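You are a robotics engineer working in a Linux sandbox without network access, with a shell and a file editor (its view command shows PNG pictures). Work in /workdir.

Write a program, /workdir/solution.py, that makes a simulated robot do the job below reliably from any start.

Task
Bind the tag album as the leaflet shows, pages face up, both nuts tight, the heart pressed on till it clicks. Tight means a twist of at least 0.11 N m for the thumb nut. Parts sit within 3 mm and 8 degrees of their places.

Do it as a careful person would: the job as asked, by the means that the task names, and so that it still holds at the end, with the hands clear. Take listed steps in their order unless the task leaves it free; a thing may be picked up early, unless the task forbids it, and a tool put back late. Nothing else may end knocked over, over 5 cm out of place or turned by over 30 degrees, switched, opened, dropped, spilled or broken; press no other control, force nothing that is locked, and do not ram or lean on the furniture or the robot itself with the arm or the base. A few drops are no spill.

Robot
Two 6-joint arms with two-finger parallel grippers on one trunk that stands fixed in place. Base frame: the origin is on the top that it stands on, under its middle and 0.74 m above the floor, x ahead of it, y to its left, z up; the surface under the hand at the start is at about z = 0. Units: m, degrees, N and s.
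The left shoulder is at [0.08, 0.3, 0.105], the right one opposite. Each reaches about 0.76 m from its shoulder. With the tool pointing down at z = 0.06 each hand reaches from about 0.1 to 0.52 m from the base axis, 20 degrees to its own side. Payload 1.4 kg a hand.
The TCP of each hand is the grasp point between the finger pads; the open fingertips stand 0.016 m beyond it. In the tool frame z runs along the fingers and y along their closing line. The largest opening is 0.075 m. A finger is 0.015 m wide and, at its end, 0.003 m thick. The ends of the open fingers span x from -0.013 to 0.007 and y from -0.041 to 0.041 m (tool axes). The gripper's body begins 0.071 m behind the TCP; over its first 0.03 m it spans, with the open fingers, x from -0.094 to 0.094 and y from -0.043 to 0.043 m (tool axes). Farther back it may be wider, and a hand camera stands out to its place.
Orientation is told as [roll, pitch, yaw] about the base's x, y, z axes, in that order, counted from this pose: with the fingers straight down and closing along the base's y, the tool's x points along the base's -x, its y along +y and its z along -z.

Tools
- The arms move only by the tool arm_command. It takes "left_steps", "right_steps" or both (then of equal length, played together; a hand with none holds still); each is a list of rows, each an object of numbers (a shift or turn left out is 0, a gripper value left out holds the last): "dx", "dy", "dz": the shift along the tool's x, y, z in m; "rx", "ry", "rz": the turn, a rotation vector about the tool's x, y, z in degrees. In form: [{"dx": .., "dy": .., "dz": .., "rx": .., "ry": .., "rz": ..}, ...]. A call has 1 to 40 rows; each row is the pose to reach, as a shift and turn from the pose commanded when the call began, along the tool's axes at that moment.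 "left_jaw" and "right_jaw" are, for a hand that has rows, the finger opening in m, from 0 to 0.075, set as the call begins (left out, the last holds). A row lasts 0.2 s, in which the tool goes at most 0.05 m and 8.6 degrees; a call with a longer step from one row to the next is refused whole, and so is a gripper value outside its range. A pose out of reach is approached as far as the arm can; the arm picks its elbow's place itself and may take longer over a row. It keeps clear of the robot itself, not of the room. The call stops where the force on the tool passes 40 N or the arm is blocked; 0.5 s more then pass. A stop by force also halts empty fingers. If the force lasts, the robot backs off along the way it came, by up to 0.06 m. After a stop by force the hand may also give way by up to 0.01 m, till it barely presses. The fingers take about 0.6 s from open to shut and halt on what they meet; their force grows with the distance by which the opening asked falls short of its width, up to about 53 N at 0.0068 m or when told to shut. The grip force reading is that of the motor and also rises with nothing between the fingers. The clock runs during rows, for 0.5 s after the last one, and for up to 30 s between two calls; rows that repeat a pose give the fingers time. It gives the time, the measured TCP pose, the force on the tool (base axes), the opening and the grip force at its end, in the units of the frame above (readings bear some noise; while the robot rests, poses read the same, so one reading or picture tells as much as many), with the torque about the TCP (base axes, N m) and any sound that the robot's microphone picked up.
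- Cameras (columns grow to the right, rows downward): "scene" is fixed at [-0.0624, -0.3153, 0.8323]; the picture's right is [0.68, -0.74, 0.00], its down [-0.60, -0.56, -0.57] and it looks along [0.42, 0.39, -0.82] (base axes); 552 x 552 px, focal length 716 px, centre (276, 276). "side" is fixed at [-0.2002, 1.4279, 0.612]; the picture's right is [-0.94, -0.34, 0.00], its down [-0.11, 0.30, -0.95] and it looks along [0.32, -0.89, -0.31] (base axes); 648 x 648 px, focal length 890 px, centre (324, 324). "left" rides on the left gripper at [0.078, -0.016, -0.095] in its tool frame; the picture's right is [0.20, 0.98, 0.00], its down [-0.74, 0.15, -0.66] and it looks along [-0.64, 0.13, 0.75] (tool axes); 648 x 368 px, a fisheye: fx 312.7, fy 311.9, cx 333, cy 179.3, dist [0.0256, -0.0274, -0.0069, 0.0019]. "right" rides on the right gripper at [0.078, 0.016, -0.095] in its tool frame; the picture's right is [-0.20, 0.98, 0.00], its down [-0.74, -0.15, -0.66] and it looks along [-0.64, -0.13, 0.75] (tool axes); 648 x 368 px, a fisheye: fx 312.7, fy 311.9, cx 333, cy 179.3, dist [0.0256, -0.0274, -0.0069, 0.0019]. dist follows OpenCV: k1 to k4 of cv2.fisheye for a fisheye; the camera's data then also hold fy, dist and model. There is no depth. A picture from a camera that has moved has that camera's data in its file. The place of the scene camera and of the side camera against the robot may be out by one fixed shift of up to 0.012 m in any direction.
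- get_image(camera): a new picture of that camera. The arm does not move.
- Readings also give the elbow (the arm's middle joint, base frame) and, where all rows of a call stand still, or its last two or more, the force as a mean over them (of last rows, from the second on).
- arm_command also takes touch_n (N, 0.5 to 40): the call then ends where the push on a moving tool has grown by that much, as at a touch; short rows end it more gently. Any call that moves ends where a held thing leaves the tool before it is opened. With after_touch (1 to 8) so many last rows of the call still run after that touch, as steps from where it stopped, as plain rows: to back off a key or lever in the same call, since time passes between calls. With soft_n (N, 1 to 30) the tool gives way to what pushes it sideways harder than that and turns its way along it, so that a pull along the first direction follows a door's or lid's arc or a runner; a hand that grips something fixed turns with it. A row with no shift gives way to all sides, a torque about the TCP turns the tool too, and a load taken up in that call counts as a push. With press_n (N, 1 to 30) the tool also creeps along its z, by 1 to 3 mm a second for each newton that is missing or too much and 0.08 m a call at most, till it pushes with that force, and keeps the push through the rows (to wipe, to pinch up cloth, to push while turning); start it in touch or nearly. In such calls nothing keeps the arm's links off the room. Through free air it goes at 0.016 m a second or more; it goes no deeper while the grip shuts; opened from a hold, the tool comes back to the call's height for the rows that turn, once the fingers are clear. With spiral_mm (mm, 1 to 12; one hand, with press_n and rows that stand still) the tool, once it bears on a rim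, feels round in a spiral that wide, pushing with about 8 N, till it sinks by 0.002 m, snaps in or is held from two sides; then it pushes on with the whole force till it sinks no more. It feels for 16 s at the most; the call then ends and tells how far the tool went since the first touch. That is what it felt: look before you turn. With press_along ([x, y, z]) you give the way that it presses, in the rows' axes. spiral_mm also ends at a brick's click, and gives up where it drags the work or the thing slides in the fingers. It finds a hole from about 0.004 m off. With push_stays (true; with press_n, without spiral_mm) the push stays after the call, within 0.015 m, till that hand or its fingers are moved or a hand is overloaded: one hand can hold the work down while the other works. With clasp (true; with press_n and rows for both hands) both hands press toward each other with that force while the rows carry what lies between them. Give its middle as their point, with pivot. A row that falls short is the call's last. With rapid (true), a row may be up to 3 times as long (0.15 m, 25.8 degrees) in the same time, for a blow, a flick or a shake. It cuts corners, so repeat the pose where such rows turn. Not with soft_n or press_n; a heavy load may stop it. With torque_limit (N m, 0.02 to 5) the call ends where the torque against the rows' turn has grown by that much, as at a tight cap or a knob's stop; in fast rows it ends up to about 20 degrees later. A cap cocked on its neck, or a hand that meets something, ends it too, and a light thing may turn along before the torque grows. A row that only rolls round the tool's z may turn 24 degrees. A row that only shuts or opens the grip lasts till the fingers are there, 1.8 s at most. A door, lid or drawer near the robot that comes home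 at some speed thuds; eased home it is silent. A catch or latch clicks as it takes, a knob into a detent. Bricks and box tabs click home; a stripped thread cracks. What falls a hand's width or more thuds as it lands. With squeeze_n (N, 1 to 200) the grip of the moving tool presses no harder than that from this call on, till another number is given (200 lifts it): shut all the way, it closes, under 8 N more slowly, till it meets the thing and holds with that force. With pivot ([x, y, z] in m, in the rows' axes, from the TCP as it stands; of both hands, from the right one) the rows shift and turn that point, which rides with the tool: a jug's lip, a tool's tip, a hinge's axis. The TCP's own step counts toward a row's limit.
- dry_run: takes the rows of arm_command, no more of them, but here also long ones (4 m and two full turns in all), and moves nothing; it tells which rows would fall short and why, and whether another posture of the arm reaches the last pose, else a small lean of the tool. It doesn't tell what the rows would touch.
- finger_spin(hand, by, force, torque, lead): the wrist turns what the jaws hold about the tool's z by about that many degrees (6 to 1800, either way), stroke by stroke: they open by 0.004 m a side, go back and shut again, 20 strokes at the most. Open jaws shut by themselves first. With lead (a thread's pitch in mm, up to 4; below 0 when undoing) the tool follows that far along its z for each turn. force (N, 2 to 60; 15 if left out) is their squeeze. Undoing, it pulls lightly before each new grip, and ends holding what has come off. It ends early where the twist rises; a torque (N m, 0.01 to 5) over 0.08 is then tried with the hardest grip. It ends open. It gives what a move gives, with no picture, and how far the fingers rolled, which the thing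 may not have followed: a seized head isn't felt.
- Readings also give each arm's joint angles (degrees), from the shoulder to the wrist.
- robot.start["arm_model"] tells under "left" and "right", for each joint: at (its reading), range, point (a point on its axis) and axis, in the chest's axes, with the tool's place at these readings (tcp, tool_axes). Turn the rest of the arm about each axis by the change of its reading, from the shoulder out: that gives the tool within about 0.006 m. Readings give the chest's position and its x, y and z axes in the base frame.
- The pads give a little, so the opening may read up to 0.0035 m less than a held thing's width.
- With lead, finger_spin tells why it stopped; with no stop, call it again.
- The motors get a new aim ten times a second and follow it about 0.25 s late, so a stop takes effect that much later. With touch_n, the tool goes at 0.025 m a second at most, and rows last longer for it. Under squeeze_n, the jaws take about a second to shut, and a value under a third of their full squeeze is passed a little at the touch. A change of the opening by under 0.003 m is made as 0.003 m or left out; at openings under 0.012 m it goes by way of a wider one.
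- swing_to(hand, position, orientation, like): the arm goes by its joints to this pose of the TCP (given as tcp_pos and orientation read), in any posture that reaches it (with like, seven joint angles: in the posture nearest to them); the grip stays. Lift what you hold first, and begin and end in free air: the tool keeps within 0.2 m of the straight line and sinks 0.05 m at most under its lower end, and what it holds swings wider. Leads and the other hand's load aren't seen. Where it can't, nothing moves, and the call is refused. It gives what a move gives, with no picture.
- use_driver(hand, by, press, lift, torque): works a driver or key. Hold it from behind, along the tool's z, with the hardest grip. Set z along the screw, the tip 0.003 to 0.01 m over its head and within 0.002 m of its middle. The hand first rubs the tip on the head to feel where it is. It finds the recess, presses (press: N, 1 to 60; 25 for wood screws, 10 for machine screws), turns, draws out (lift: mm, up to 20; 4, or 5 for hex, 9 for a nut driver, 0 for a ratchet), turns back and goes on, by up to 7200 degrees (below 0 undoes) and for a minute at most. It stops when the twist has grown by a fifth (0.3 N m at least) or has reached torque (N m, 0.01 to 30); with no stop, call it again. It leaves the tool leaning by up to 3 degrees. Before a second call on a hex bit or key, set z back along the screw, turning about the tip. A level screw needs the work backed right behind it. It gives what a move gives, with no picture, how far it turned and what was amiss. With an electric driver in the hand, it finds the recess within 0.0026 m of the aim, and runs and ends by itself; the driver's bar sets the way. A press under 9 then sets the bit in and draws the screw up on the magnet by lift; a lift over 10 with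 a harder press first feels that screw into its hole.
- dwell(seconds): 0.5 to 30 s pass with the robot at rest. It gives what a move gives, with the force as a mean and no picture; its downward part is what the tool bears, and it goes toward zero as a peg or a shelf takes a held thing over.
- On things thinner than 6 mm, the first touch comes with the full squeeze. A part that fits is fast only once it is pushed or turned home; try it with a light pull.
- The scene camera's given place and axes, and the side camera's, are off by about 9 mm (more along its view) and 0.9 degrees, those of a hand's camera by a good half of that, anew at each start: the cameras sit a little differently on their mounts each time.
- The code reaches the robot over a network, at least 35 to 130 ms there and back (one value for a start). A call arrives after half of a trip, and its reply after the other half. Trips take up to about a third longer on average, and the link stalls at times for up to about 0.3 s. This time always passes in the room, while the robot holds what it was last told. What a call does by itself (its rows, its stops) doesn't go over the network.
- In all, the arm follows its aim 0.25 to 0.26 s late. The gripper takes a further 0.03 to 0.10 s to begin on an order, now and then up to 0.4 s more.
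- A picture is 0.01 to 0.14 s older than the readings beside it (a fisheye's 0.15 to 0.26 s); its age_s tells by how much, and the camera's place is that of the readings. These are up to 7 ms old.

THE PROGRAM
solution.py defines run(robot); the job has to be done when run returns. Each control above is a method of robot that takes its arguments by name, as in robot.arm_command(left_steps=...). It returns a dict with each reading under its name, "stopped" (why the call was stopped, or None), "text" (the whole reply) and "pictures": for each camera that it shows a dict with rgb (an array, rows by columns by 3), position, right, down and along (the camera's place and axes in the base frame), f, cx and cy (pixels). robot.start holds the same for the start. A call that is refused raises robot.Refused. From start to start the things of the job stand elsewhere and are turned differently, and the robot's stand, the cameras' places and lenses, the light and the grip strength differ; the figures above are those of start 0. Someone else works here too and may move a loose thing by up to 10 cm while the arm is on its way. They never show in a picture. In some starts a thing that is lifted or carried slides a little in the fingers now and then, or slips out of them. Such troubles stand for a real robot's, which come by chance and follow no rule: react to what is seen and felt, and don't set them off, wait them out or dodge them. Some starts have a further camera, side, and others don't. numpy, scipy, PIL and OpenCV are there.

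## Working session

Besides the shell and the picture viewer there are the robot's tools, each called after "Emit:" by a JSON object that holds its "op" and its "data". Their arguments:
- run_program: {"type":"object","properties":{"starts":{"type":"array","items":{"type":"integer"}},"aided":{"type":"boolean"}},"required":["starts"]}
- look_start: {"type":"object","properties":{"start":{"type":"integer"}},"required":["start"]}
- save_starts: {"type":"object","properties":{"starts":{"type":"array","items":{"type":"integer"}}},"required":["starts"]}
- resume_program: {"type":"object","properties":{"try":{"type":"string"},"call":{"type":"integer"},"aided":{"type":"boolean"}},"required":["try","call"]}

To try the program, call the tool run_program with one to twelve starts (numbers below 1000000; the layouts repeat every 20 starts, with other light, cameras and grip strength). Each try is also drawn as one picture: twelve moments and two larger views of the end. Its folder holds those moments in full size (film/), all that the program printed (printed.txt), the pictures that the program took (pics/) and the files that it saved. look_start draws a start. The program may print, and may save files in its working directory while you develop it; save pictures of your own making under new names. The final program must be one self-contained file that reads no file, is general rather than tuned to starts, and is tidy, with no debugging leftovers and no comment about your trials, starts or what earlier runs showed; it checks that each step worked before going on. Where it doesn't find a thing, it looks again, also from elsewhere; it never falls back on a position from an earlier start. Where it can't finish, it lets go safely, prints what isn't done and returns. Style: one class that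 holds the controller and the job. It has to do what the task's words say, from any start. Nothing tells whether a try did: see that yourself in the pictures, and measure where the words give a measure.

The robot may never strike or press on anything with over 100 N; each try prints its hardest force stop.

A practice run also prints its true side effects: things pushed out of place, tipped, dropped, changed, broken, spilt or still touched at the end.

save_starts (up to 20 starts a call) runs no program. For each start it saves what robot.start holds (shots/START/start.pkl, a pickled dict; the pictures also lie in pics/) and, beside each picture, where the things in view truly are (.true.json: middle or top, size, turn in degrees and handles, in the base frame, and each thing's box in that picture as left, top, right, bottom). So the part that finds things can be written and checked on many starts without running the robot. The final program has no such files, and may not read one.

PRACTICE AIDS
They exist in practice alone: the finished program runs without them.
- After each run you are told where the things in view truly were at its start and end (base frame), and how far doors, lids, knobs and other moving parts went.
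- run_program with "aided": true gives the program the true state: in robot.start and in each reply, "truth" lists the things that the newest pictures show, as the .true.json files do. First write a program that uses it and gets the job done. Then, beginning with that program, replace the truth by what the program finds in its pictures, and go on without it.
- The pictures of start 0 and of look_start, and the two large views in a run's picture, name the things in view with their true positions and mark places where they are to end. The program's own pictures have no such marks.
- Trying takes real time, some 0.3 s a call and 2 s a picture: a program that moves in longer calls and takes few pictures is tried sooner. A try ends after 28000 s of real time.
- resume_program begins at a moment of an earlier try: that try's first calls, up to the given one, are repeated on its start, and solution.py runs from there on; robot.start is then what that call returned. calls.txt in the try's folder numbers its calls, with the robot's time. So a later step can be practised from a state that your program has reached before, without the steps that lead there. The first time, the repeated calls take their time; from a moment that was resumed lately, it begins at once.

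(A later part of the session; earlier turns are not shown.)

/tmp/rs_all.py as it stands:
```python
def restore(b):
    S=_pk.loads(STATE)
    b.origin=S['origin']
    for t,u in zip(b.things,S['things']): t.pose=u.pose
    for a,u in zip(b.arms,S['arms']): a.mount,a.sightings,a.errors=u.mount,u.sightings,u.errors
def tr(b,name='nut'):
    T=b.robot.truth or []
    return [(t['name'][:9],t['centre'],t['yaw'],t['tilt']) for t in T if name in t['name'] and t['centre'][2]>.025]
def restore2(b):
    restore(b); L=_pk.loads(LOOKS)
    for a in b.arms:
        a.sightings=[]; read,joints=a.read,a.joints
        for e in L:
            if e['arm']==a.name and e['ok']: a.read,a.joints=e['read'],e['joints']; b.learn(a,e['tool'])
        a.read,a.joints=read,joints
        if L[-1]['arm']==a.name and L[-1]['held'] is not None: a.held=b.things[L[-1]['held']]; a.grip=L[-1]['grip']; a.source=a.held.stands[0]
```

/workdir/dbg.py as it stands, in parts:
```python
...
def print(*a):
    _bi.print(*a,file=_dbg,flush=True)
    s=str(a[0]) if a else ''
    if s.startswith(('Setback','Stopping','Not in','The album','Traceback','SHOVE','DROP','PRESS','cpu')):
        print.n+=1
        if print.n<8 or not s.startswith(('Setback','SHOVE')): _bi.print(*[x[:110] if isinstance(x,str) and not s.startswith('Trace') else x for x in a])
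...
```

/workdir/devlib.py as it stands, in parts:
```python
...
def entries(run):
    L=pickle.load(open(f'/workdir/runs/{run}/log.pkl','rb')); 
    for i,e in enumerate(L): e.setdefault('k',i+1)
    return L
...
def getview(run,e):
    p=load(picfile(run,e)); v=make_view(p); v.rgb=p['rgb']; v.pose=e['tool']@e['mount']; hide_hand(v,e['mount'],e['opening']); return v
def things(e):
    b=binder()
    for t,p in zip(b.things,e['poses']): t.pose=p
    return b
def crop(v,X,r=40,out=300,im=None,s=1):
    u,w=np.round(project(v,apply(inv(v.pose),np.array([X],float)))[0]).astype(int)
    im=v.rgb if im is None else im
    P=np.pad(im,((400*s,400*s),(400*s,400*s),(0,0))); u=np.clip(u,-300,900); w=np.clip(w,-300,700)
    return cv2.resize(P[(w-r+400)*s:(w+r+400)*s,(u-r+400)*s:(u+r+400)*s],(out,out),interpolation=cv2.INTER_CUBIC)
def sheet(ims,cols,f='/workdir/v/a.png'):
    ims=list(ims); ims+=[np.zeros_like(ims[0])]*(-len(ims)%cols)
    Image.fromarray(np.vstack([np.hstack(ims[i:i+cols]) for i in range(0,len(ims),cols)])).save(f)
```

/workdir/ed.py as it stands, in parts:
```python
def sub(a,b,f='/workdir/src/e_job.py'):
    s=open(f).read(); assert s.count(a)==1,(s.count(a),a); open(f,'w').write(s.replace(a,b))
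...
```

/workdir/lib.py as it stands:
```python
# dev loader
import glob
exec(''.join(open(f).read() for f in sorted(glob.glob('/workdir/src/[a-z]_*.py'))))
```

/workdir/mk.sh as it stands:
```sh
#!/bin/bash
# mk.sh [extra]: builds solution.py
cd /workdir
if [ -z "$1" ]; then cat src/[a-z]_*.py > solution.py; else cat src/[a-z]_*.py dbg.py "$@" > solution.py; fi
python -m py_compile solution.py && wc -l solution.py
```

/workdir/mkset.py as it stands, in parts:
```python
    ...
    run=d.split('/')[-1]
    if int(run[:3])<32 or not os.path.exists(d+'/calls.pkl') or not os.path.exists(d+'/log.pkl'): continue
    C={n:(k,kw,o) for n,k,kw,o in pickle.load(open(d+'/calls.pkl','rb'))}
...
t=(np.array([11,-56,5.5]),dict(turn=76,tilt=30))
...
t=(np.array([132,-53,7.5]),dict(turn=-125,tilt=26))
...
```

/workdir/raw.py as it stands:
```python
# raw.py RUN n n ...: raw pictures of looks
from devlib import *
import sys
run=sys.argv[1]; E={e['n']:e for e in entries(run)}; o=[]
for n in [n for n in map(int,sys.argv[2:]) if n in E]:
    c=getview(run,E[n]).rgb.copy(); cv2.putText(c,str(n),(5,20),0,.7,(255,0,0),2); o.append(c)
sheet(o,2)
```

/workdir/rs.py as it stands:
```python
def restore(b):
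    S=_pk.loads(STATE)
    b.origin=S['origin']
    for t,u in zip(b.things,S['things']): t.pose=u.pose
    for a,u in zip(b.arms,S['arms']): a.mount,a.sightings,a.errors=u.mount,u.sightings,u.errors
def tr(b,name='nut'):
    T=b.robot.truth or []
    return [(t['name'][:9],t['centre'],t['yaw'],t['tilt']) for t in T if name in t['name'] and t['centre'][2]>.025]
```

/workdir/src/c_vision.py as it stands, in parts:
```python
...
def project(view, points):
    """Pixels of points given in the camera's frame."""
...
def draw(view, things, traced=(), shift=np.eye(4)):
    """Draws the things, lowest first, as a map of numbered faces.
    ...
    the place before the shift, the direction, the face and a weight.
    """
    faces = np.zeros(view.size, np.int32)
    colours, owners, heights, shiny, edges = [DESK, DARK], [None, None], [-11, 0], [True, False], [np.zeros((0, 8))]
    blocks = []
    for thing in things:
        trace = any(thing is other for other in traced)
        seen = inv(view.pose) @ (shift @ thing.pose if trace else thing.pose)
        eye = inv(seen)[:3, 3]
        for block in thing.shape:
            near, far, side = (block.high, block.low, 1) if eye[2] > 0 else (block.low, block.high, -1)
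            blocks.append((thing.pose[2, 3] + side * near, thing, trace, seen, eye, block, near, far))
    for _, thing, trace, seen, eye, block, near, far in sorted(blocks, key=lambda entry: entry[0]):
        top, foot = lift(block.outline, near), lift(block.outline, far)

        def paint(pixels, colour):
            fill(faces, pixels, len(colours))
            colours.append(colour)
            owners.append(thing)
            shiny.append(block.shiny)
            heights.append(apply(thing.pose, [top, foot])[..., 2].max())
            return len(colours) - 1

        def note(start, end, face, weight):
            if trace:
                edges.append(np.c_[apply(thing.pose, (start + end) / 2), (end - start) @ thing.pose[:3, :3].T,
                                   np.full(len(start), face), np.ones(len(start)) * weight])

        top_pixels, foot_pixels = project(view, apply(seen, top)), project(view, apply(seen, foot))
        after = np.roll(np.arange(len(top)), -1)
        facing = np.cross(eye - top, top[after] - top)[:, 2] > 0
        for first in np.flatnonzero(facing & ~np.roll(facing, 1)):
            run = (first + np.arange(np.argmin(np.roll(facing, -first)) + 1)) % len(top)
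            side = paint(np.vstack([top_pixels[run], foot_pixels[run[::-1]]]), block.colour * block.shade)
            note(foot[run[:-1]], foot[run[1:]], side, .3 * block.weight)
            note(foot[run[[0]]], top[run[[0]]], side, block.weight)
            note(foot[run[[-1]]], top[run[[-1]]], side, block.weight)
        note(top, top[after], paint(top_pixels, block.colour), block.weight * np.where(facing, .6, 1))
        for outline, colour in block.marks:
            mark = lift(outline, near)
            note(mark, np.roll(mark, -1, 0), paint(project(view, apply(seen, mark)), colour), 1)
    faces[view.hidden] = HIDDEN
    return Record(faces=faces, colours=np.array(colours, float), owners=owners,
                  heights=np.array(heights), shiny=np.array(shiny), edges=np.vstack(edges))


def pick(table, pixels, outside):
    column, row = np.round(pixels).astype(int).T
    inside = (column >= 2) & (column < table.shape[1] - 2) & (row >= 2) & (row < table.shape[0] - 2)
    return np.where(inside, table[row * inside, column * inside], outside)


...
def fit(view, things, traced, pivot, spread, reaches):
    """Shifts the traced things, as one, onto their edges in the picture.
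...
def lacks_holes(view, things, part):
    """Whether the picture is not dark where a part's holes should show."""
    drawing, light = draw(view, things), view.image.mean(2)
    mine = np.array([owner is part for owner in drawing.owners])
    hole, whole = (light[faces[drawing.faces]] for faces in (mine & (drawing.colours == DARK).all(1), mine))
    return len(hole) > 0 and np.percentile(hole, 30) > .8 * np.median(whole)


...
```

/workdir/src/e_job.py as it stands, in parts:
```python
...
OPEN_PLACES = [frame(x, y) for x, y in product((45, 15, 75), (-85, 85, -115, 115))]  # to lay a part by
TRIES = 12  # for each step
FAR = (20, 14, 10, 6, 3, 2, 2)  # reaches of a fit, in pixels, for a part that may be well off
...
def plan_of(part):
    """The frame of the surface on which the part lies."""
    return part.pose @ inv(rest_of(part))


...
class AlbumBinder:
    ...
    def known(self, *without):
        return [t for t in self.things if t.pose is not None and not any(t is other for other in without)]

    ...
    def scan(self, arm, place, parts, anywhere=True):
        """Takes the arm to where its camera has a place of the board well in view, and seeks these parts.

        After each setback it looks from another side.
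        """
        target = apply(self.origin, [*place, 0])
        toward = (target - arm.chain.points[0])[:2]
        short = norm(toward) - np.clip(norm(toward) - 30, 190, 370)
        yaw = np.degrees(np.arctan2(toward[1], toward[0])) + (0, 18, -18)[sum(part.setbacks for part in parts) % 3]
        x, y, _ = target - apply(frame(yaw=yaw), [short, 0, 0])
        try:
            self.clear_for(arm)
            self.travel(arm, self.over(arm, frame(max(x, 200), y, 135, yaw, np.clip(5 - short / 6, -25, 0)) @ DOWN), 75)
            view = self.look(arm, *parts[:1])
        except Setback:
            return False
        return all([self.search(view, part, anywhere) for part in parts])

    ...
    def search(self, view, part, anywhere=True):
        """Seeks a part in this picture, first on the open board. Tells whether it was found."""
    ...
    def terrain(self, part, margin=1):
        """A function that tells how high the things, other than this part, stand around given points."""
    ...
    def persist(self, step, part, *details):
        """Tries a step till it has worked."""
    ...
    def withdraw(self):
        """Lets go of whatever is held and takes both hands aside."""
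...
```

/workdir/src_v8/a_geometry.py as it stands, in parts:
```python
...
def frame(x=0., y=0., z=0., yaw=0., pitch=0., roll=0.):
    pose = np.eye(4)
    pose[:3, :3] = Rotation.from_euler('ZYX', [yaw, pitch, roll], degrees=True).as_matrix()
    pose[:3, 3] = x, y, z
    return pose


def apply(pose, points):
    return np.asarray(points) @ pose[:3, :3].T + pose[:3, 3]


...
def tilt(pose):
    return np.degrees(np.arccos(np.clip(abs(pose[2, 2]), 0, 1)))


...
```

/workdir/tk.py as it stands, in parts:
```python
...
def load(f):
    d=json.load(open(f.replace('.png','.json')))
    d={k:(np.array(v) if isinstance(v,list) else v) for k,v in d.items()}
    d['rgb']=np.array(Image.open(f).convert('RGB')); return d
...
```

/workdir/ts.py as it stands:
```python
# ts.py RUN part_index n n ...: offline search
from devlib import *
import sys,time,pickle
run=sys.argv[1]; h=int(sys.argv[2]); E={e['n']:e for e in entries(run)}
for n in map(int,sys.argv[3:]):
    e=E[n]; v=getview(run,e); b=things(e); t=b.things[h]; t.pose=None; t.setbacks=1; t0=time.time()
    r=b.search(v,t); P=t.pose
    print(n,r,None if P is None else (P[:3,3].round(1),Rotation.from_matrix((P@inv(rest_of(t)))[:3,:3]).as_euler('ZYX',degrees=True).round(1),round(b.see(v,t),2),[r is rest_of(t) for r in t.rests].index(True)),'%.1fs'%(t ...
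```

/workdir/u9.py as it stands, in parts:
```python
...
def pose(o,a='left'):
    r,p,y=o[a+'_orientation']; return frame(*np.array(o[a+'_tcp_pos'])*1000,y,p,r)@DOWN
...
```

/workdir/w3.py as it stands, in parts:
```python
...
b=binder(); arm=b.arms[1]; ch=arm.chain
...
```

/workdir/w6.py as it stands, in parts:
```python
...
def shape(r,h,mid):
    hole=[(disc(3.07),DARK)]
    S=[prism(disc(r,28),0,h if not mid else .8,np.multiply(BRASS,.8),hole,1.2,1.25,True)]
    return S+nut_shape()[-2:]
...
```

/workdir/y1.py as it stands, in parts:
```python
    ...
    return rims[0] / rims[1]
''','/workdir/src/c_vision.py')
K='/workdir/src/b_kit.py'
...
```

View /workdir/v/a.png

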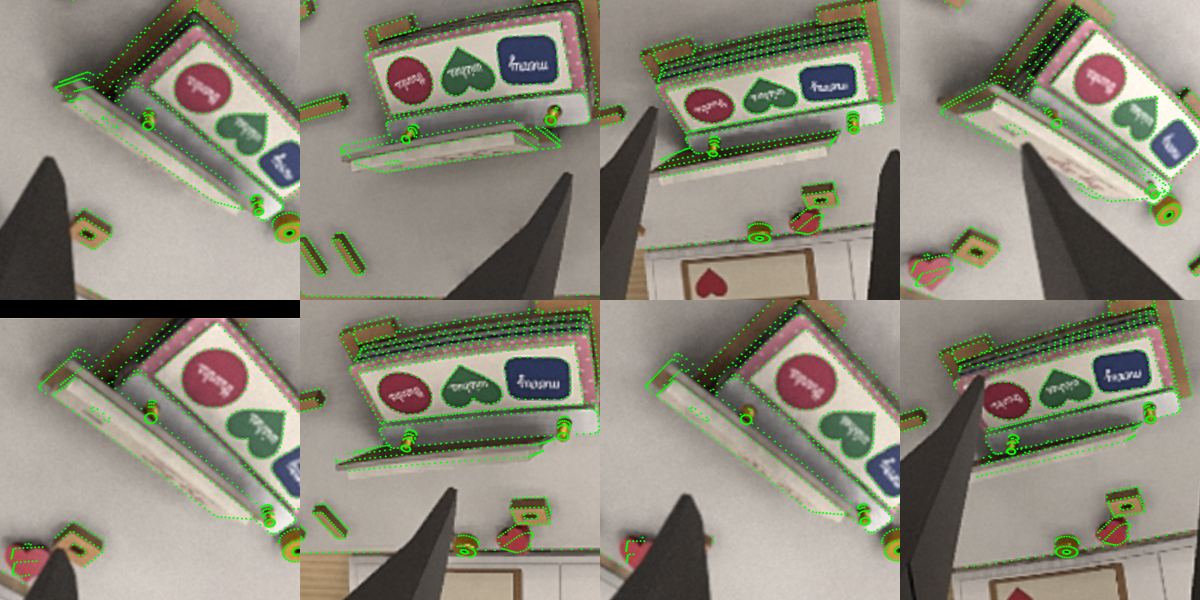

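```bash
cd /workdir; cat st2.sh; cat ex19.py; cat rs2.py
```

```text
#!/bin/bash
# st2.sh RUN CALL ex.py : debug build with the state at a look of an earlier run inlined
cd /workdir; python - $1 $2 > /tmp/state_inline.py <<'P'
import sys,pickle
run,n=sys.argv[1],int(sys.argv[2])
S=pickle.load(open(f'runs/{run}/state.pkl','rb')); L=[e for e in pickle.load(open(f'runs/{run}/log.pkl','rb')) if e['n']<=n]
e=L[-1]
for t,p in zip(S['things'],e['poses']): t.pose=p
print('STATE=%r'%pickle.dumps(S)); print('LOOKS=%r'%pickle.dumps([{k:x[k] for k in('arm','tool','read','joints','held','grip','ok')} for x in L]))
P
cat rs.py rs2.py > /tmp/rs_all.py; ./mk.sh /tmp/state_inline.py /tmp/rs_all.py $3
VERBOSE=False
def main(b):
    restore2(b); b.heart.glimpsed=True
    b.persist(b.pin,b.heart); b.withdraw(); _bi.print(open('debug.txt').read()[:1500])
def restore2(b):
    restore(b); L=_pk.loads(LOOKS)
    for a in b.arms:
        a.sightings=[]; read,joints=a.read,a.joints
        for e in L:
            if e['arm']==a.name and e['ok']: a.read,a.joints=e['read'],e['joints']; b.learn(a,e['tool'])
        a.read,a.joints=read,joints
        if L[-1]['arm']==a.name and L[-1]['held'] is not None: a.held=b.things[L[-1]['held']]; a.grip=L[-1]['grip']; a.source=a.held.stands[0]
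```

```bash
cd /workdir; cat > y3.py <<'EOF'
from ed import *
sub("""        yaw = np.degrees(np.arctan2(toward[1], toward[0])) + (0, 18, -18)[sum(part.setbacks for part in parts) % 3]
""","""        aside = arm.side * (0, -20, -60, 20)[sum(part.setbacks for part in parts) % 4]
        yaw = np.degrees(np.arctan2(toward[1], toward[0])) + aside
""")
EOF
python y3.py; cat > ex20.py <<'EOF'
VERBOSE=False
def main(b):
    restore2(b); p=b.cover; p.setbacks=2; p.missed=[]; p.used=[]; p.pose=None
    for a in b.arms: a.held=None; a.parked=a.name=='left'
    try: b.persist(b.stack,p,28.)
    finally: b.withdraw(); _bi.print(open('debug.txt').read()[:2500])
EOF
cat rs.py; grep -n "level = " src/e_job.py; ./st2.sh 054_start26 526 ex20.py; sed -n 520,530p runs/054_start26/calls.txt | cut -c1-150
```

```text
def restore(b):
    S=_pk.loads(STATE)
    b.origin=S['origin']
    for t,u in zip(b.things,S['things']): t.pose=u.pose
    for a,u in zip(b.arms,S['arms']): a.mount,a.sightings,a.errors=u.mount,u.sightings,u.errors
def tr(b,name='nut'):
    T=b.robot.truth or []
    return [(t['name'][:9],t['centre'],t['yaw'],t['tilt']) for t in T if name in t['name'] and t['centre'][2]>.025]
1065:            level = SHEET + number * (STRIP + SHEET)
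1914 solution.py
520 1276.3 s get_image
521 1279.3 s arm_command
522 1283.5 s arm_command
523 1283.5 s get_image
524 1287.4 s arm_command
525 1288.3 s arm_command
526 1293.0 s arm_command
527 1297.8 s arm_command
528 1297.8 s get_image
529 1308.4 s arm_command
530 1314.8 s arm_command
```

Emit:
{"op": "resume_program", "data": {"try": "054_start26", "call": 526, "aided": true}}

```text
start 26: the program ran to its end; ended at 1982 s after 216 calls; force stops 0; side effects: none; picture: runs/055_start26/film.png
truly, at the start (base frame, m): spine strip middle [0.307, -0.145, 0.021], turned 0.0 degrees; album page middle [0.377, 0.17, 0.022], turned -90.0 degrees; spine strip middle [0.307, -0.191, 0.021], turned 0.0 degrees; album page middle [0.277, 0.17, 0.022], turned -90.0 degrees; spine strip middle [0.307, -0.237, 0.021], turned 0.0 degrees; album page middle [0.472, 0.17, 0.022], turned -90.0 degrees; spine strip middle [0.307, -0.283, 0.021], turned 0.0 degrees; album front cover middle [0.467, -0.225, 0.023], turned -90.0 degrees; thumb nut middle [0.367, 0.062, 0.017], turned 151.0 degrees; thumb nut middle [0.502, -0.091, 0.017], turned 30.0 degrees; heart brad middle [0.493, -0.045, 0.018], turned 126.0 degrees; yellow t-shirt middle [0.364, 0.383, 0.037], its own corners (two of the hem, then the upper outer ends) [[0.378, 0.334, 0.005], [0.318, 0.352, 0.006], [0.277, 0.381, 0.005], [0.377, 0.418, 0.006]], the middle of its top edge [0.318, 0.365, 0.051], 18% lying open; t-shirt basket middle [0.352, 0.38, 0.033], turned 0.0 degrees; folded teal t-shirt middle [0.332, -0.434, 0.03], turned -89.0 degrees; folded teal t-shirt middle [0.338, -0.429, 0.01], turned -91.0 degrees; album kit board middle [0.372, -0.03, 0.01], turned -90.0 degrees
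truly, at the end (base frame, m): spine strip middle [0.356, -0.029, 0.015], turned 90.0 degrees; album page middle [0.338, -0.03, 0.021], turned -90.0 degrees; spine strip middle [0.356, -0.03, 0.022], turned 90.0 degrees; album page middle [0.337, -0.03, 0.027], turned -90.0 degrees; spine strip middle [0.356, -0.03, 0.029], turned 90.0 degrees; album page middle [0.337, -0.029, 0.034], turned -90.0 degrees; spine strip middle [0.356, -0.03, 0.036], turned 90.0 degrees; album front cover middle [0.338, -0.03, 0.042], turned -90.0 degrees; thumb nut middle [0.367, 0.062, 0.017], turned 151.0 degrees; thumb nut middle [0.502, -0.091, 0.017], turned 30.0 degrees; heart brad middle [0.493, -0.045, 0.018], turned 126.0 degrees; folded teal t-shirt middle [0.332, -0.434, 0.03], turned -89.0 degrees; yellow t-shirt middle [0.364, 0.383, 0.037], its own corners (two of the hem, then the upper outer ends) [[0.378, 0.334, 0.005], [0.318, 0.352, 0.006], [0.277, 0.381, 0.005], [0.377, 0.418, 0.006]], the middle of its top edge [0.318, 0.365, 0.051], 18% lying open; t-shirt basket middle [0.352, 0.38, 0.033], turned 0.0 degrees; folded teal t-shirt middle [0.338, -0.429, 0.01], turned -91.0 degrees; album back cover middle [0.337, -0.029, 0.029], turned -90.0 degrees
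out of reach [46].
Setback: the front cover is not where it was seen [51].
Setback: the front cover is not where it was seen [77].
Setback: the front cover is not where it was seen [85].
SHOVE 121 front cover
Setback: the front cover is out of reach [128].
== front cover call 0 t 0
  search 2 front cover None
  search 5 front cover (array([ -1.89, -26.14,  21.69]), 2, 52, 'rest', 0)
  search 8 front cover (array([ -2.34, -24.61,  21.97]), 2, 52, 'rest', 0)
SHOVE 39 front cover
  after 46
Setback: the front cover is out of reach [46].
  search 48 front cover None
  search 51 front cover None
Setback: the front cover is not where it was seen [51].
  search 53 front cover None
  search 55 front cover None
  search 57 front cover None
  search 60 front cover None
  search 62 front cover None
  search 65 front cover None
  search 67 front cover None
  search 69 front cover None
  search 71 front cover (array([  3.14, -23.16,  21.94]), 4, 44, 'rest', 0)
  search 74 front cover None
  search 77 front cover None
Setback: the front cover is not where it was seen [77].
  search 79 front cover (array([  6.68, -28.62,  16.61]), 0, 44, 'rest', 0)
  search 82 front cover None
  search 85 front cover None
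Setback: the front cover is not where it was seen [85].
  search 87 front cover (array([  4.24, -26.88,  18.56]), 2, 45, 'rest', 0)
  search 90 front cover (array([  3.8 , -24.99,  19.46]), 2, 44, 'rest', 0)
SHOVE 121 front cover
  after 128
Setback: the front cover is out of reach [128].
  search 130 front cover (array([ 15.22, -24.57,  14.17]), 0, 30, 'rest', 0)
SHOVE 161 front cover
  after 168
Setback: the front cover is out of reach [168].
  search 171 front cover (array([ 23.01, -42.33,   3.03]), 0, 6, 'rest', 0)
TAKE 173 front cover right 72 [ -0.3 -40.9  18.5] [ 90. -12.   0.] ()
   [179 arm_command] stopped in row 6 (right hand): the held thing left the tool; the commanded pose is now the measured one | right joints allow a turn about the tool's z of: [190.0, -50.0] / stopped in row 6 (right hand): the held thing left the tool; the commanded pose is now the measured one
Setback: the right arm was stopped: stopped in row 6 (right hand): the held thing left the tool; the commanded pose is now the measured one [179].
  search 182 front cover (array([ 22.18, -43.41,   2.96]), 0, 7, 'rest', 0)
  search 184 front cover (array([ 21.26, -44.07,   4.75]), -1, 7, 'rest', 0)
TAKE 186 front cover right 72 [ -0.2 -40.9  17.1] [ 90. -12.   0.] ()

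cpu 299.933605257 t 1981.7
```

```bash
cd /workdir; python - <<'EOF'
from devlib import *
run='055_start26'
C={n:(k,kw,o) for n,k,kw,o in pickle.load(open(f'runs/{run}/calls.pkl','rb'))}
for n in list(range(40,49))+list(range(122,131))+list(range(162,172)):
    k,kw,o=C[n]
    a='left' if 'left_steps' in kw else 'right'
    if k=='arm_command': print(n,a,len(kw[a+'_steps']),kw.get('touch_n'),(np.array(o[a+'_tcp_pos'])*1000-[372,-30,10.5]).round(),o[a+'_orientation'],o[a+'_force'],(o['stopped'] or '')[:60])
    elif k=='get_image': print(n,[((np.array(t['centre'])*1000-[372,-30,10.5]).round(),t['tilt'],t['yaw']) for t in o['truth'] if 'front' in t['name']])
EOF
python raw.py 055_start26 48 51 74 77 82 85
```

```text
42 right 36 None [-26. -26.  91.] [-0.8, -10.1, 94.3] [0.4, -0.2, -0.2] 
43 [(array([  1., -24.,  26.]), 53, -88.0)]
44 right 19 None [-26. -25.  61.] [-0.8, -10.3, 94.4] [1.0, -0.1, -0.3] 
45 right 12 12 [ 17. -24.  63.] [-1.0, -10.0, 94.2] [-1.5, -0.4, 0.8] 
46 right 20 None [ 12. -24.  92.] [-0.9, -9.8, 94.2] [0.4, -0.3, -0.1] 
47 right 29 None [-40. -39. 125.] [0.0, 0.0, 18.7] [-0.4, -2.3, -1.4] 
48 [(array([  7., -24.,  22.]), 45, -87.0)]
124 right 37 None [-23. -27.  86.] [-0.7, -10.2, 94.7] [0.0, -0.1, 0.3] 
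125 [(array([  7., -24.,  22.]), 45, -87.0)]
126 right 19 None [-23. -26.  56.] [-0.9, -10.2, 94.5] [0.0, -0.6, 0.1] 
127 right 12 12 [ 20. -25.  58.] [-1.2, -10.0, 94.5] [-2.4, -0.8, -1.5] 
128 right 20 None [ 15. -25.  85.] [-0.8, -9.7, 94.3] [0.2, -0.1, -1.2] 
129 right 30 None [-33. -38. 128.] [1.7, -4.2, 18.2] [-1.0, -0.4, -0.4] 
130 [(array([ 17., -24.,  18.]), 30, -90.0)]
164 left 34 None [13. 38. 66.] [-0.6, -13.0, -2.1] [-0.4, 1.1, -0.3] 
165 [(array([ 17., -24.,  18.]), 30, -90.0)]
166 left 20 None [14. 38. 35.] [-0.7, -13.1, -2.2] [0.4, 0.2, 0.9] 
167 left 12 12 [14. -4. 37.] [-1.1, -13.1, -2.3] [-0.3, 0.6, -0.9] 
168 left 20 None [13.  1. 66.] [-0.9, -13.1, -2.4] [-0.8, 0.8, -1.1] 
169 left 36 None [-102.  420.  154.] [0.1, -11.9, 15.0] [-1.0, -0.2, -0.2] 
170 right 29 None [-17. -48. 124.] [0.1, -4.0, 37.1] [0.6, -0.2, 0.4] 
171 [(array([ 23., -42.,   8.]), 7, -90.0)]
```

View /workdir/v/a.png

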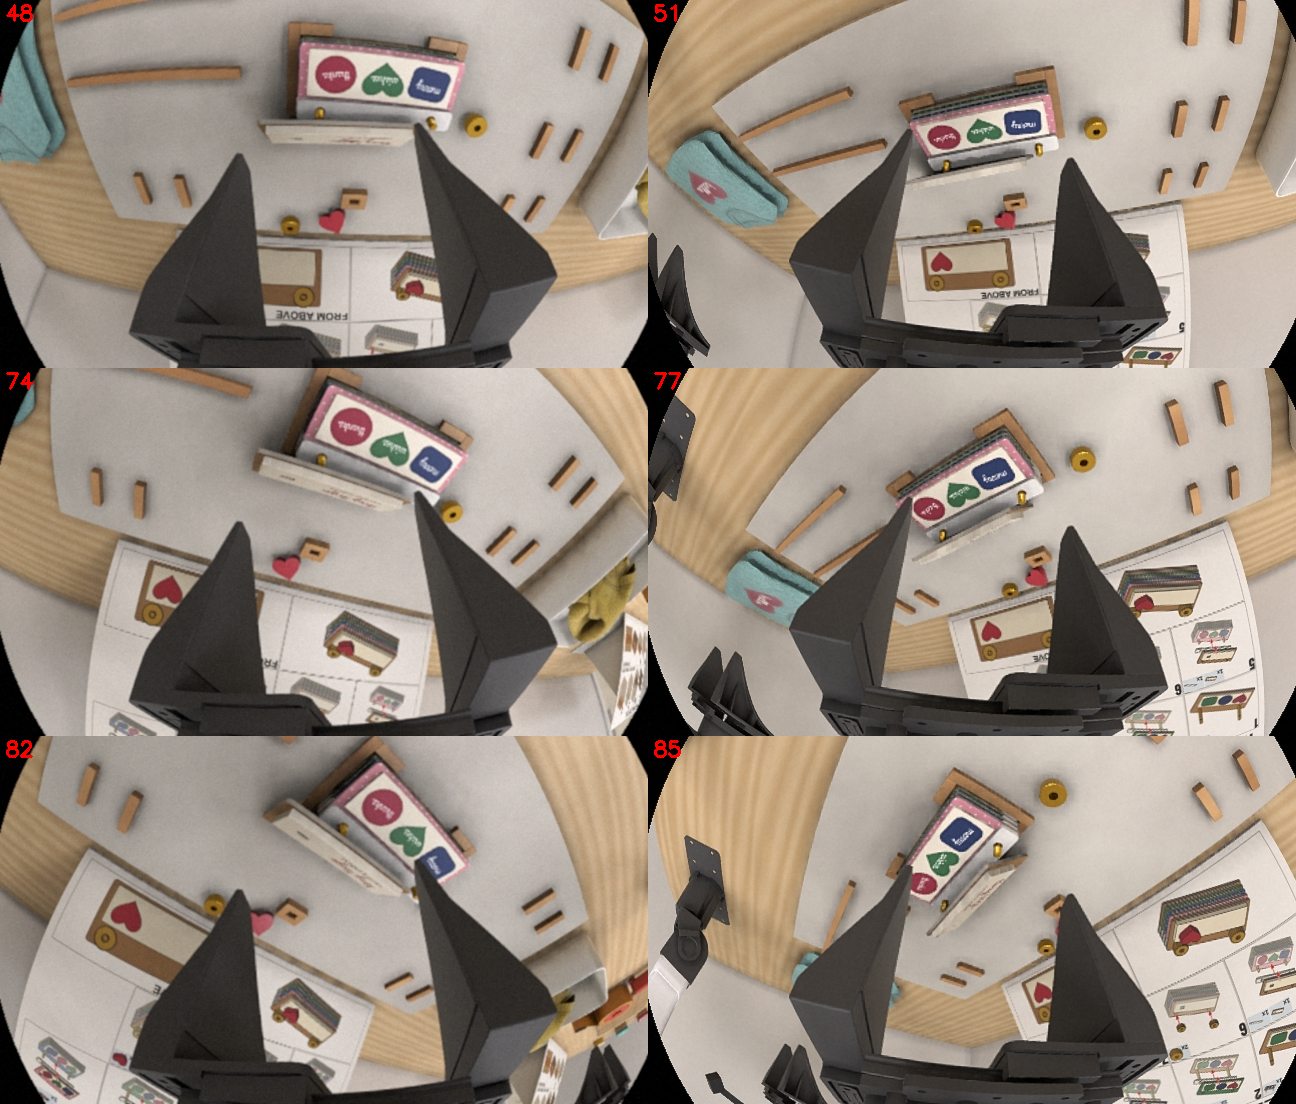

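```bash
cd /workdir; cp src/c_vision.py /tmp/c_vision_before.py; cat > x9.py <<'EOF'
from devlib import *
import sys
for run,P,ns in (('054_start26',frame(1,-24,25.5,2,53),(528,531,533,536,538,543,550,553)),('055_start26',frame(7,-24,22,3,45),(48,51,74,77,82,85))):
    E={e['n']:e for e in entries(run)}; o=[]; P=P@frame(z=-4.5)
    for n in ns:
        e=E[n]; v=getview(run,e); b=things(e); t=b.things[12]; H=b.terrain(t); t.pose=P
        shift,agree,vis=fit(v,b.known(),[t],P,t.spread*[1,1,1,2,5,1],(10,6,3,2,2)); t.pose=shift@P
        print(n,t.pose[:3,3].round(),Rotation.from_matrix(t.pose[:3,:3]).as_euler('ZYX',degrees=True).round(),(agree/vis).round(2),vis.round(),lacks_holes(v,b.known(),t),end=' | ')
    print()
EOF
python x9.py; cat > y4.py <<'EOF'
from ed import *
V='/workdir/src/c_vision.py'
sub("""            side = paint(np.vstack([top_pixels[run], foot_pixels[run[::-1]]]), block.colour * block.shade)
""","""            chord = top[run[-1]] - top[run[0]]
            upward = np.cross(chord, [0, 0, 1]) @ thing.pose[2, :3] / (norm(chord) + 1e-9)
            side = paint(np.vstack([top_pixels[run], foot_pixels[run[::-1]]]),
                         block.colour * np.interp(upward, (0, .6), (block.shade, 1)))
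""",V)
EOF
python y4.py; python x9.py
```

```text
528 [ -6. -23.  22.] [ 0. 48. -1.] [0.42] [54.] True | 531 [ -3. -25.  23.] [ 2. 43.  0.] [0.57] [57.] True | 533 [ -3. -23.  20.] [ 2. 48.  0.] [0.59] [16.] False | 536 [ -4. -23.  25.] [ 4. 44.  2.] [0.37] [60.] True | 538 [ -3. -24.  23.] [ 4. 43.  2.] [0.37] [60.] True | 543 [ -3. -25.  22.] [ 3. 47.  2.] [0.31] [20.] False | 550 [ -3. -25.  23.] [ 1. 43. -1.] [0.35] [59.] True | 553 [ -3. -24.  22.] [ 1. 49. -0.] [0.45] [16.] False | 
48 [  3. -26.  19.] [ 2. 35. -0.] [0.46] [45.] True | 51 [  4. -24.  19.] [ 3. 40. -0.] [0.4] [12.] True | 74 [  4. -25.  19.] [ 2. 35. -0.] [0.38] [54.] True | 77 [  3. -25.  19.] [ 1. 36. -1.] [0.44] [47.] True | 82 [  3. -24.  19.] [ 3. 35.  0.] [0.29] [66.] True | 85 [  3. -25.  20.] [ 2. 35. -1.] [0.41] [55.] True | 
528 [ -3. -26.  21.] [ 2. 54. -2.] [0.42] [28.] True | 531 [ -2. -25.  23.] [ 1. 53. -0.] [0.78] [31.] True | 533 [ -3. -25.  23.] [ 2. 53.  0.] [0.85] [15.] False | 536 [ -2. -22.  22.] [-3. 52. -5.] [0.57] [27.] True | 538 [ -3. -24.  23.] [ 3. 54. -1.] [0.35] [32.] False | 543 [ -4. -25.  22.] [ 0. 53. -3.] [0.48] [19.] False | 550 [ -4. -25.  22.] [ 3. 54. -1.] [0.3] [30.] True | 553 [ -3. -24.  23.] [ 2. 48.  0.] [0.32] [10.] False | 
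48 [  5. -25.  19.] [ 3. 45.  1.] [0.69] [41.] True | 51 [  4. -23.  19.] [ 4. 47.  2.] [0.6] [28.] False | 74 [  3. -25.  19.] [ 3. 47. -2.] [0.41] [42.] True | 77 [  4. -25.  20.] [ 1. 46. -1.] [0.53] [23.] True | 82 [  5. -24.  19.] [ 2. 44. -0.] [0.62] [38.] False | 85 [  4. -26.  20.] [ 3. 44.  0.] [0.69] [33.] True | 
```

```bash
cd /workdir; cat > x10.py <<'EOF'
from devlib import *
o=[]
for run,P,ns in (('054_start26',frame(1,-24,25.5,2,53),(538,543)),('055_start26',frame(7,-24,22,3,45),(74,85))):
    E={e['n']:e for e in entries(run)}; P=P@frame(z=-4.5)
    for n in ns:
        e=E[n]; v=getview(run,e); b=things(e); t=b.things[12]; H=b.terrain(t); t.pose=P
        shift,agree,vis=fit(v,b.known(),[t],P,t.spread*[1,1,1,2,5,1],(10,6,3,2,2)); t.pose=shift@P
        d=draw(v,b.known()); im=d.colours[d.faces].clip(0,255).astype(np.uint8)
        o+=[crop(v,[1,-24,25],95,300,v.image.clip(0,255).astype(np.uint8)),crop(v,[1,-24,25],95,300,im)]
sheet(o,4)
EOF
python x10.py
```

```text
(no output)
```

View /workdir/v/a.png

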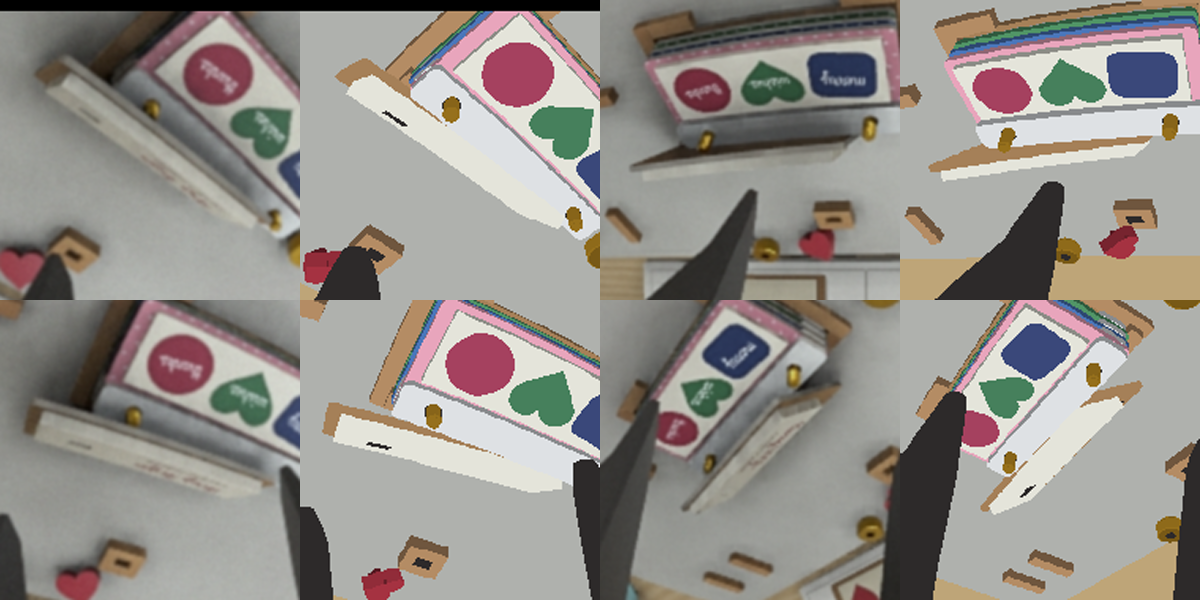

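```bash
cd /workdir; cat > y5.py <<'EOF'
from ed import *
V='/workdir/src/c_vision.py'
sub("""        eye = inv(seen)[:3, 3]
        for block in thing.shape:
""","""        eye = inv(seen)[:3, 3]
        level = thing.pose[2, 3] + max(0, (thing.shape[0].outline @ thing.pose[2, :2]).max() - 10)  # if it leans
        for block in thing.shape:
""",V)
sub("""            blocks.append((thing.pose[2, 3] + side * near, thing, trace, seen, eye, block, near, far))
""","""            blocks.append((level + side * near, thing, trace, seen, eye, block, near, far))
""",V)
sub("""        def note(start, end, face, weight):
""","""        def lit(normal):
            upward = thing.pose[2, :3] @ normal / (norm(normal) + 1e-9)
            return block.colour * np.interp(upward, (-1, 0, 1), (.2, block.shade, 1))

        def note(start, end, face, weight):
""",V)
sub("""            chord = top[run[-1]] - top[run[0]]
            upward = np.cross(chord, [0, 0, 1]) @ thing.pose[2, :3] / (norm(chord) + 1e-9)
            side = paint(np.vstack([top_pixels[run], foot_pixels[run[::-1]]]),
                         block.colour * np.interp(upward, (0, .6), (block.shade, 1)))
""","""            x, y, _ = top[run[-1]] - top[run[0]]
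            side = paint(np.vstack([top_pixels[run], foot_pixels[run[::-1]]]), lit([y, -x, 0]))
""",V)
sub("paint(top_pixels, block.colour), block.weight * np.where(facing, .6, 1))","paint(top_pixels, lit([0, 0, near - far])), block.weight * np.where(facing, .6, 1))",V)
EOF
python y5.py; python x9.py
```

```text
528 [ -3. -25.  22.] [ 2. 55. -2.] [0.39] [29.] True | 531 [ -2. -25.  23.] [ 2. 53. -0.] [0.76] [37.] True | 533 [ -4. -26.  22.] [ 3. 60. -2.] [0.37] [38.] True | 536 [ -2. -22.  23.] [-2. 53. -4.] [0.54] [34.] True | 538 [ -2. -24.  22.] [ 1. 53. -1.] [0.49] [44.] True | 543 [ -2. -24.  25.] [-2. 49. -2.] [0.54] [44.] False | 550 [ -2. -25.  22.] [ 1. 53. -1.] [0.43] [42.] True | 553 [ -2. -24.  24.] [ 1. 51.  0.] [0.59] [33.] False | 
48 [  5. -25.  19.] [ 3. 45.  1.] [0.67] [43.] True | 51 [  4. -24.  19.] [ 3. 47.  1.] [0.62] [36.] False | 74 [  5. -25.  19.] [ 3. 45.  0.] [0.59] [49.] True | 77 [  4. -25.  20.] [ 1. 46. -1.] [0.55] [23.] True | 82 [  5. -24.  18.] [ 2. 44. -0.] [0.64] [47.] False | 85 [  4. -25.  20.] [ 3. 45.  0.] [0.69] [38.] True | 
```

```bash
cd /workdir; cat > y6.py <<'EOF'
from ed import *
V='/workdir/src/c_vision.py'
sub("""    return len(hole) > 0 and np.percentile(hole, 30) > .8 * np.median(whole)
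""","""    eye = apply(inv(part.pose), view.pose[:3, 3])
    return len(hole) > 0 and eye[2] > .35 * norm(eye) and np.percentile(hole, 30) > .8 * np.median(whole)
""",V)
sub("""        After each setback it looks from another side.
""","""        After each setback it looks from another side, and at a part that leans steeply from well round it.
""")
sub("""        aside = arm.side * (0, -20, -60, 20)[sum(part.setbacks for part in parts) % 4]
""","""        steep = any(part.pose is not None and tilt(plan_of(part)) > 35 for part in parts)
        aside = arm.side * (-60 if steep else (0, -20, -60, 20)[sum(part.setbacks for part in parts) % 4])
""")
sub("TRIES = 12 ","TRIES = 20 ")
EOF
python y6.py; python ts.py 054_start26 12 528 531 533 536 538 543 547 550 553; python ts.py 055_start26 12 2 5 8 48 51 74 77 82 85;  time python evs.py
```

```text
528 False None 11.5s
531 True (array([ -0.8, -27. ,  21. ]), array([-0.2, 53. , -1.7]), np.float64(0.72), 0) 12.4s
533 False None 12.4s
536 False None 12.6s
538 False None 12.3s
543 False None 12.2s
547 True (array([-21.7,  -0.8,  35.3]), array([-178.2,    7.6,    0.4]), np.float64(0.83), 0) 3.2s
550 False None 12.5s
553 False None 12.9s
2 True (array([ -2.4, -25.7,  22.9]), array([ 2.3, 52.3,  0.5]), np.float64(0.72), 0) 13.4s
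5 True (array([ -1.9, -26.4,  21.5]), array([ 1.7, 52.4, -0.3]), np.float64(0.82), 0) 13.1s
8 True (array([ -2.3, -25.4,  22.4]), array([ 2. , 52.1,  0.4]), np.float64(0.82), 0) 13.7s
48 False None 13.0s
51 False None 13.0s
74 False None 12.8s
77 False None 12.8s
82 False None 12.4s
85 False None 12.7s
Still running in the background as job /tmp/bash_jobs.1000/3dd3a4dbed7e (pid 13435).
```

```bash
cd /workdir; tail -n +19 /tmp/bash_jobs.1000/3dd3a4dbed7e/stdout | cut -c1-200; cat /tmp/bash_jobs.1000/3dd3a4dbed7e/stderr
```

```text
033_start2 121 10 phantom? None (array([-46.,  -2.,  24.]), -1, 17)
033_start2 123 10 phantom? None (array([-47.,  -0.,  28.]), -1, 12)
033_start2 126 10 phantom? None (array([-48.,   3.,  25.]), -1, 11)
033_start2 128 10 phantom? None (array([-46.,   2.,  26.]), -1, 13)
033_start2 135 10 phantom? None (array([-47.,  -1.,  28.]), -1, 12)
033_start2 142 10 phantom? None (array([-47.,   3.,  25.]), -1, 11)
033_start2 144 10 phantom? None (array([-47.,  -0.,  28.]), -1, 12)
033_start2 146 10 phantom? None (array([-49.,  10.,  20.]), -2, 10)
033_start2 149 10 phantom? None (array([-46.,  -1.,  25.]), -1, 15)
033_start2 151 10 phantom? None (array([-47.,  -1.,  27.]), -1, 12)
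033_start2 156 10 phantom? None (array([-46.,   1.,  26.]), -1, 13)
033_start2 163 10 phantom? None (array([-47.,  -1.,  28.]), -1, 12)
033_start2 170 10 phantom? None (array([-47.,   2.,  26.]), -1, 11)
033_start2 172 10 phantom? None (array([-47.,  -0.,  27.]), -1, 12)
033_start2 174 10 phantom? None (array([-49.,  10.,  20.]), -1, 10)
033_start2 177 10 phantom? None (array([-46.,  -1.,  25.]), -1, 16)
033_start2 179 10 phantom? None (array([-47.,  -0.,  28.]), -1, 12)
033_start2 182 10 phantom? None (array([-48.,   3.,  25.]), -1, 11)
033_start2 184 10 phantom? None (array([-46.,   2.,  25.]), -1, 13)
033_start2 191 10 phantom? None (array([-47.,  -1.,  28.]), -1, 12)
033_start2 198 10 phantom? None (array([-47.,   6.,  22.]), -1, 9)
033_start2 200 10 phantom? None (array([-47.,  -0.,  28.]), -1, 12)
033_start2 205 10 phantom? None (array([-46.,  -1.,  25.]), -1, 18)
033_start2 207 10 phantom? None (array([-47.,  -0.,  28.]), -1, 12)
033_start2 210 10 phantom? None (array([-48.,   3.,  25.]), -1, 11)
033_start2 212 10 phantom? None (array([-46.,   3.,  25.]), -1, 13)
033_start2 219 10 phantom? None (array([-47.,  -1.,  28.]), -1, 13)
033_start2 226 10 phantom? None (array([-47.,   6.,  22.]), -1, 8)
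033_start2 228 10 phantom? None (array([-47.,  -0.,  27.]), -1, 12)
033_start2 230 10 phantom? None (array([-49.,  10.,  20.]), -2, 10)
033_start2 233 10 phantom? None (array([-46.,  -1.,  25.]), -1, 15)
033_start2 235 10 phantom? None (array([-47.,  -1.,  28.]), -1, 12)
033_start2 238 10 phantom? None (array([-48.,   3.,  26.]), -1, 11)
033_start2 240 10 phantom? None (array([-46.,   2.,  26.]), -1, 12)
033_start2 247 10 phantom? None (array([-47.,  -1.,  28.]), -1, 12)
033_start2 254 10 phantom? None (array([-47.,   6.,  22.]), -1, 8)
033_start2 256 10 phantom? None (array([-47.,   1.,  27.]), -1, 12)
033_start2 258 10 phantom? None (array([-48.,  10.,  21.]), -2, 10)
033_start3 203 7 WRONG (array([-15.,   1.,  32.]), 0) (array([-17.,   3.,  36.]), 1, 3)
036_start15 637 14 MISS (array([ 148., -146.,    6.]), 0) 
037_start9 318 7 MISS (array([  5., -19.,  10.]), 52) 
037_start9 320 7 MISS (array([  5., -19.,  10.]), 52) 
037_start9 323 7 MISS (array([  5., -19.,  10.]), 52) 
037_start9 325 7 MISS (array([  5., -19.,  10.]), 52) 
037_start9 328 7 MISS (array([  5., -19.,  10.]), 52) 
037_start9 332 7 MISS (array([  5., -19.,  10.]), 52) 
037_start9 337 7 MISS (array([  5., -19.,  10.]), 52) 
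037_start9 339 7 MISS (array([  5., -19.,  10.]), 52) 
037_start9 341 7 MISS (array([  5., -19.,  10.]), 52) 
038_start10 27 5 WRONG (array([-23., -21.,   8.]), 169) (array([ 72., 190.,  12.]), -2, 67)
039_start10 439 13 MISS (array([-28.,  21.,  42.]), 0) 
039_start10 492 13 MISS (array([-28.,  21.,  42.]), 0) 
039_start10 657 14 MISS (array([-31., -27.,  42.]), 0) 
039_start10 822 15 ok (array([-14.,  -4.,  42.]), 90) (array([-16.,  -3.,  43.]), 147, 89)
039_start10 824 15 ok (array([-14.,  -4.,  42.]), 90) (array([-16.,  -4.,  43.]), 110, 89)
039_start10 827 15 WRONG (array([-14.,  -4.,  42.]), 90) (array([-1., 15.,  5.]), -29, 26)
039_start12 575 13 MISS (array([-13.,  22.,  40.]), 90) 
039_start12 577 13 MISS (array([-13.,  22.,  40.]), 90) 
039_start12 580 13 WRONG (array([-13.,  22.,  40.]), 90) (array([-13.,  17.,  31.]), 0, 0)
039_start12 590 13 MISS (array([-13.,  22.,  40.]), 90) 
039_start12 600 13 MISS (array([-13.,  22.,  40.]), 90) 
039_start12 610 13 MISS (array([-13.,  22.,  40.]), 90) 
039_start12 619 13 MISS (array([-13.,  22.,  40.]), 90) 
039_start12 629 13 MISS (array([-13.,  22.,  40.]), 90) 
040_start26 305 8 MISS (array([ 11., -56.,   6.]), 30) 
040_start26 327 8 MISS (array([ 11., -56.,   6.]), 30) 
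040_start26 329 8 MISS (array([ 11., -56.,   6.]), 30) 
040_start28 600 15 MISS (array([132., -53.,   8.]), 26) 
[(('front', 'ok'), 5), (('heart', 'MISS'), 1), (('heart', 'WRONG'), 1), (('heart', 'hidden'), 1), (('heart', 'ok'), 8), (('nut', 'MISS'), 11), (('nut', 'WRONG'), 1), (('nut', 'hidden'), 9), (('nut', '
cpu mean 5.2 max 17.0

real	10m17.736s
user	20m10.835s
sys	0m3.638s
```

```bash
cd /workdir; cat > lib.py <<'EOF'
# dev loader
import glob,os
exec(''.join(open(f).read() for f in sorted(glob.glob('/workdir/%s/[a-z]_*.py'%os.environ.get('SRC','src')))))
EOF
cp set.pkl set_old.pkl; sed -i "s/if int(run\[:3\])<32 or/if int(run[:3])<32 or run[:3] in('055',) or/" mkset.py; python mkset.py | head -1
python - <<'EOF'
import pickle
S=pickle.load(open('/workdir/set.pkl','rb'))
k=0; T=[]
for s in S:
    if s['run']=='033_start2' and s['n']>126: continue
    if s['run']=='037_start9' and s['n']>345: continue
    if s['run']=='054_start26' and s['n']>556: continue
    if s['run'] in('054_start25',) and s['n']>680: continue
    if s['run'] in('054_start42',) and s['n']>440: continue
    T.append(s)
pickle.dump(T,open('/workdir/set.pkl','wb'))
import collections; print(len(T),collections.Counter((s['word'],s['truth'] is not None) for s in T))
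EOF
cat > evs.py <<'EOF'
# evs.py TAG [word..]: offline search over the test set
from devlib import *
import sys,time,collections
from multiprocessing import Pool
cv2.setNumThreads(1)
S=[s for s in pickle.load(open('set.pkl','rb')) if (len(sys.argv)<3 or s['word'] in sys.argv[2:])]
def one(s):
    e={e['n']:e for e in entries(s['run'])}[s['n']]
    try: v=getview(s['run'],e)
    except Exception: return None
    b=things(e); t=b.things[s['h']]; t.pose=None; t.setbacks=1; t0=time.process_time()
    r=b.search(v,t); dt=time.process_time()-t0
    if s['truth'] is None: return ('none-ok' if not r else 'phantom?',dt,t.pose)
    c=s['truth'][0]
    if r:
        m=apply(t.pose,[0,0,6 if s['word']=='nut' else 3]); tl=np.degrees(np.arccos(np.clip(t.pose[2,2],-1,1)))
        return ('WRONG' if norm((m-c)[:2])>5 or abs(m[2]-c[2])>7 else 'TURNED' if s['word'] in('nut','heart') and abs(tl-s['truth'][1]['tilt'])>40 else 'ok',dt,t.pose)
    px=project(v,apply(inv(v.pose),np.array([c])))
    return ('hidden' if pick(v.hidden,px,True)[0] else 'MISS',dt,None)
with Pool(2) as p: R=p.map(one,S,1)
pickle.dump({(s['run'],s['n'],s['h']):(s,r) for s,r in zip(S,R) if r},open('ev_%s.pkl'%sys.argv[1],'wb'))
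cnt=collections.Counter((s['word'],r[0]) for s,r in zip(S,R) if r)
print(*['%s/%s:%d'%(*k,n) for k,n in sorted(cnt.items())]); print('cpu mean %.1f max %.1f'%(np.mean([r[1] for r in R if r]),max(r[1] for r in R if r)))
EOF
cat > evd.py <<'EOF'
# evd.py TAG1 TAG2: differences
import pickle,sys,numpy as np
A,B=(pickle.load(open('ev_%s.pkl'%t,'rb')) for t in sys.argv[1:3])
for k in A:
    if k in B and (A[k][1][0]!=B[k][1][0] or len(sys.argv)>3 and B[k][1][0] in sys.argv[3:]):
        s=A[k][0]; P=B[k][1][2]; print(*k,A[k][1][0],'->',B[k][1][0],None if s['truth'] is None else (s['truth'][0].round(),s['truth'][1]['tilt']),'' if P is None else (P[:3,3].round(),round(np.degrees(np.arccos(np.clip(P[2,2],-1,1))))))
EOF
(SRC=src_v8 python evs.py v8; python evs.py new) > /tmp/ev.txt 2>&1; cat /tmp/ev.txt
```

```text
Counter({('strip', True): 192, ('front', True): 153, ('nut', True): 129, ('page', True): 74, ('page', False): 60, ('heart', True): 36, ('strip', False): 2})
380 Counter({('strip', True): 120, ('nut', True): 115, ('page', True): 74, ('heart', True): 36, ('front', True): 30, ('page', False): 3, ('strip', False): 2})
Still running in the background as job /tmp/bash_jobs.1000/0257098b47c7 (pid 13572).
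```

```bash
cd /workdir; cat /tmp/ev.txt; ps aux | grep evs | head -4
```

```text
front/MISS:11 front/WRONG:1 front/ok:18 heart/MISS:3 heart/TURNED:3 heart/WRONG:2 heart/hidden:1 heart/ok:27 nut/MISS:18 nut/TURNED:22 nut/WRONG:9 nut/hidden:9 nut/ok:57 page/MISS:8 page/ok:66 page/phantom?:3 strip/MISS:20 strip/WRONG:2 strip/hidden:4 strip/none-ok:2 strip/ok:94
cpu mean 4.3 max 20.2
agent    14133  0.0  0.0   4320  2640 ?        S    07:08   0:00 grep evs
```

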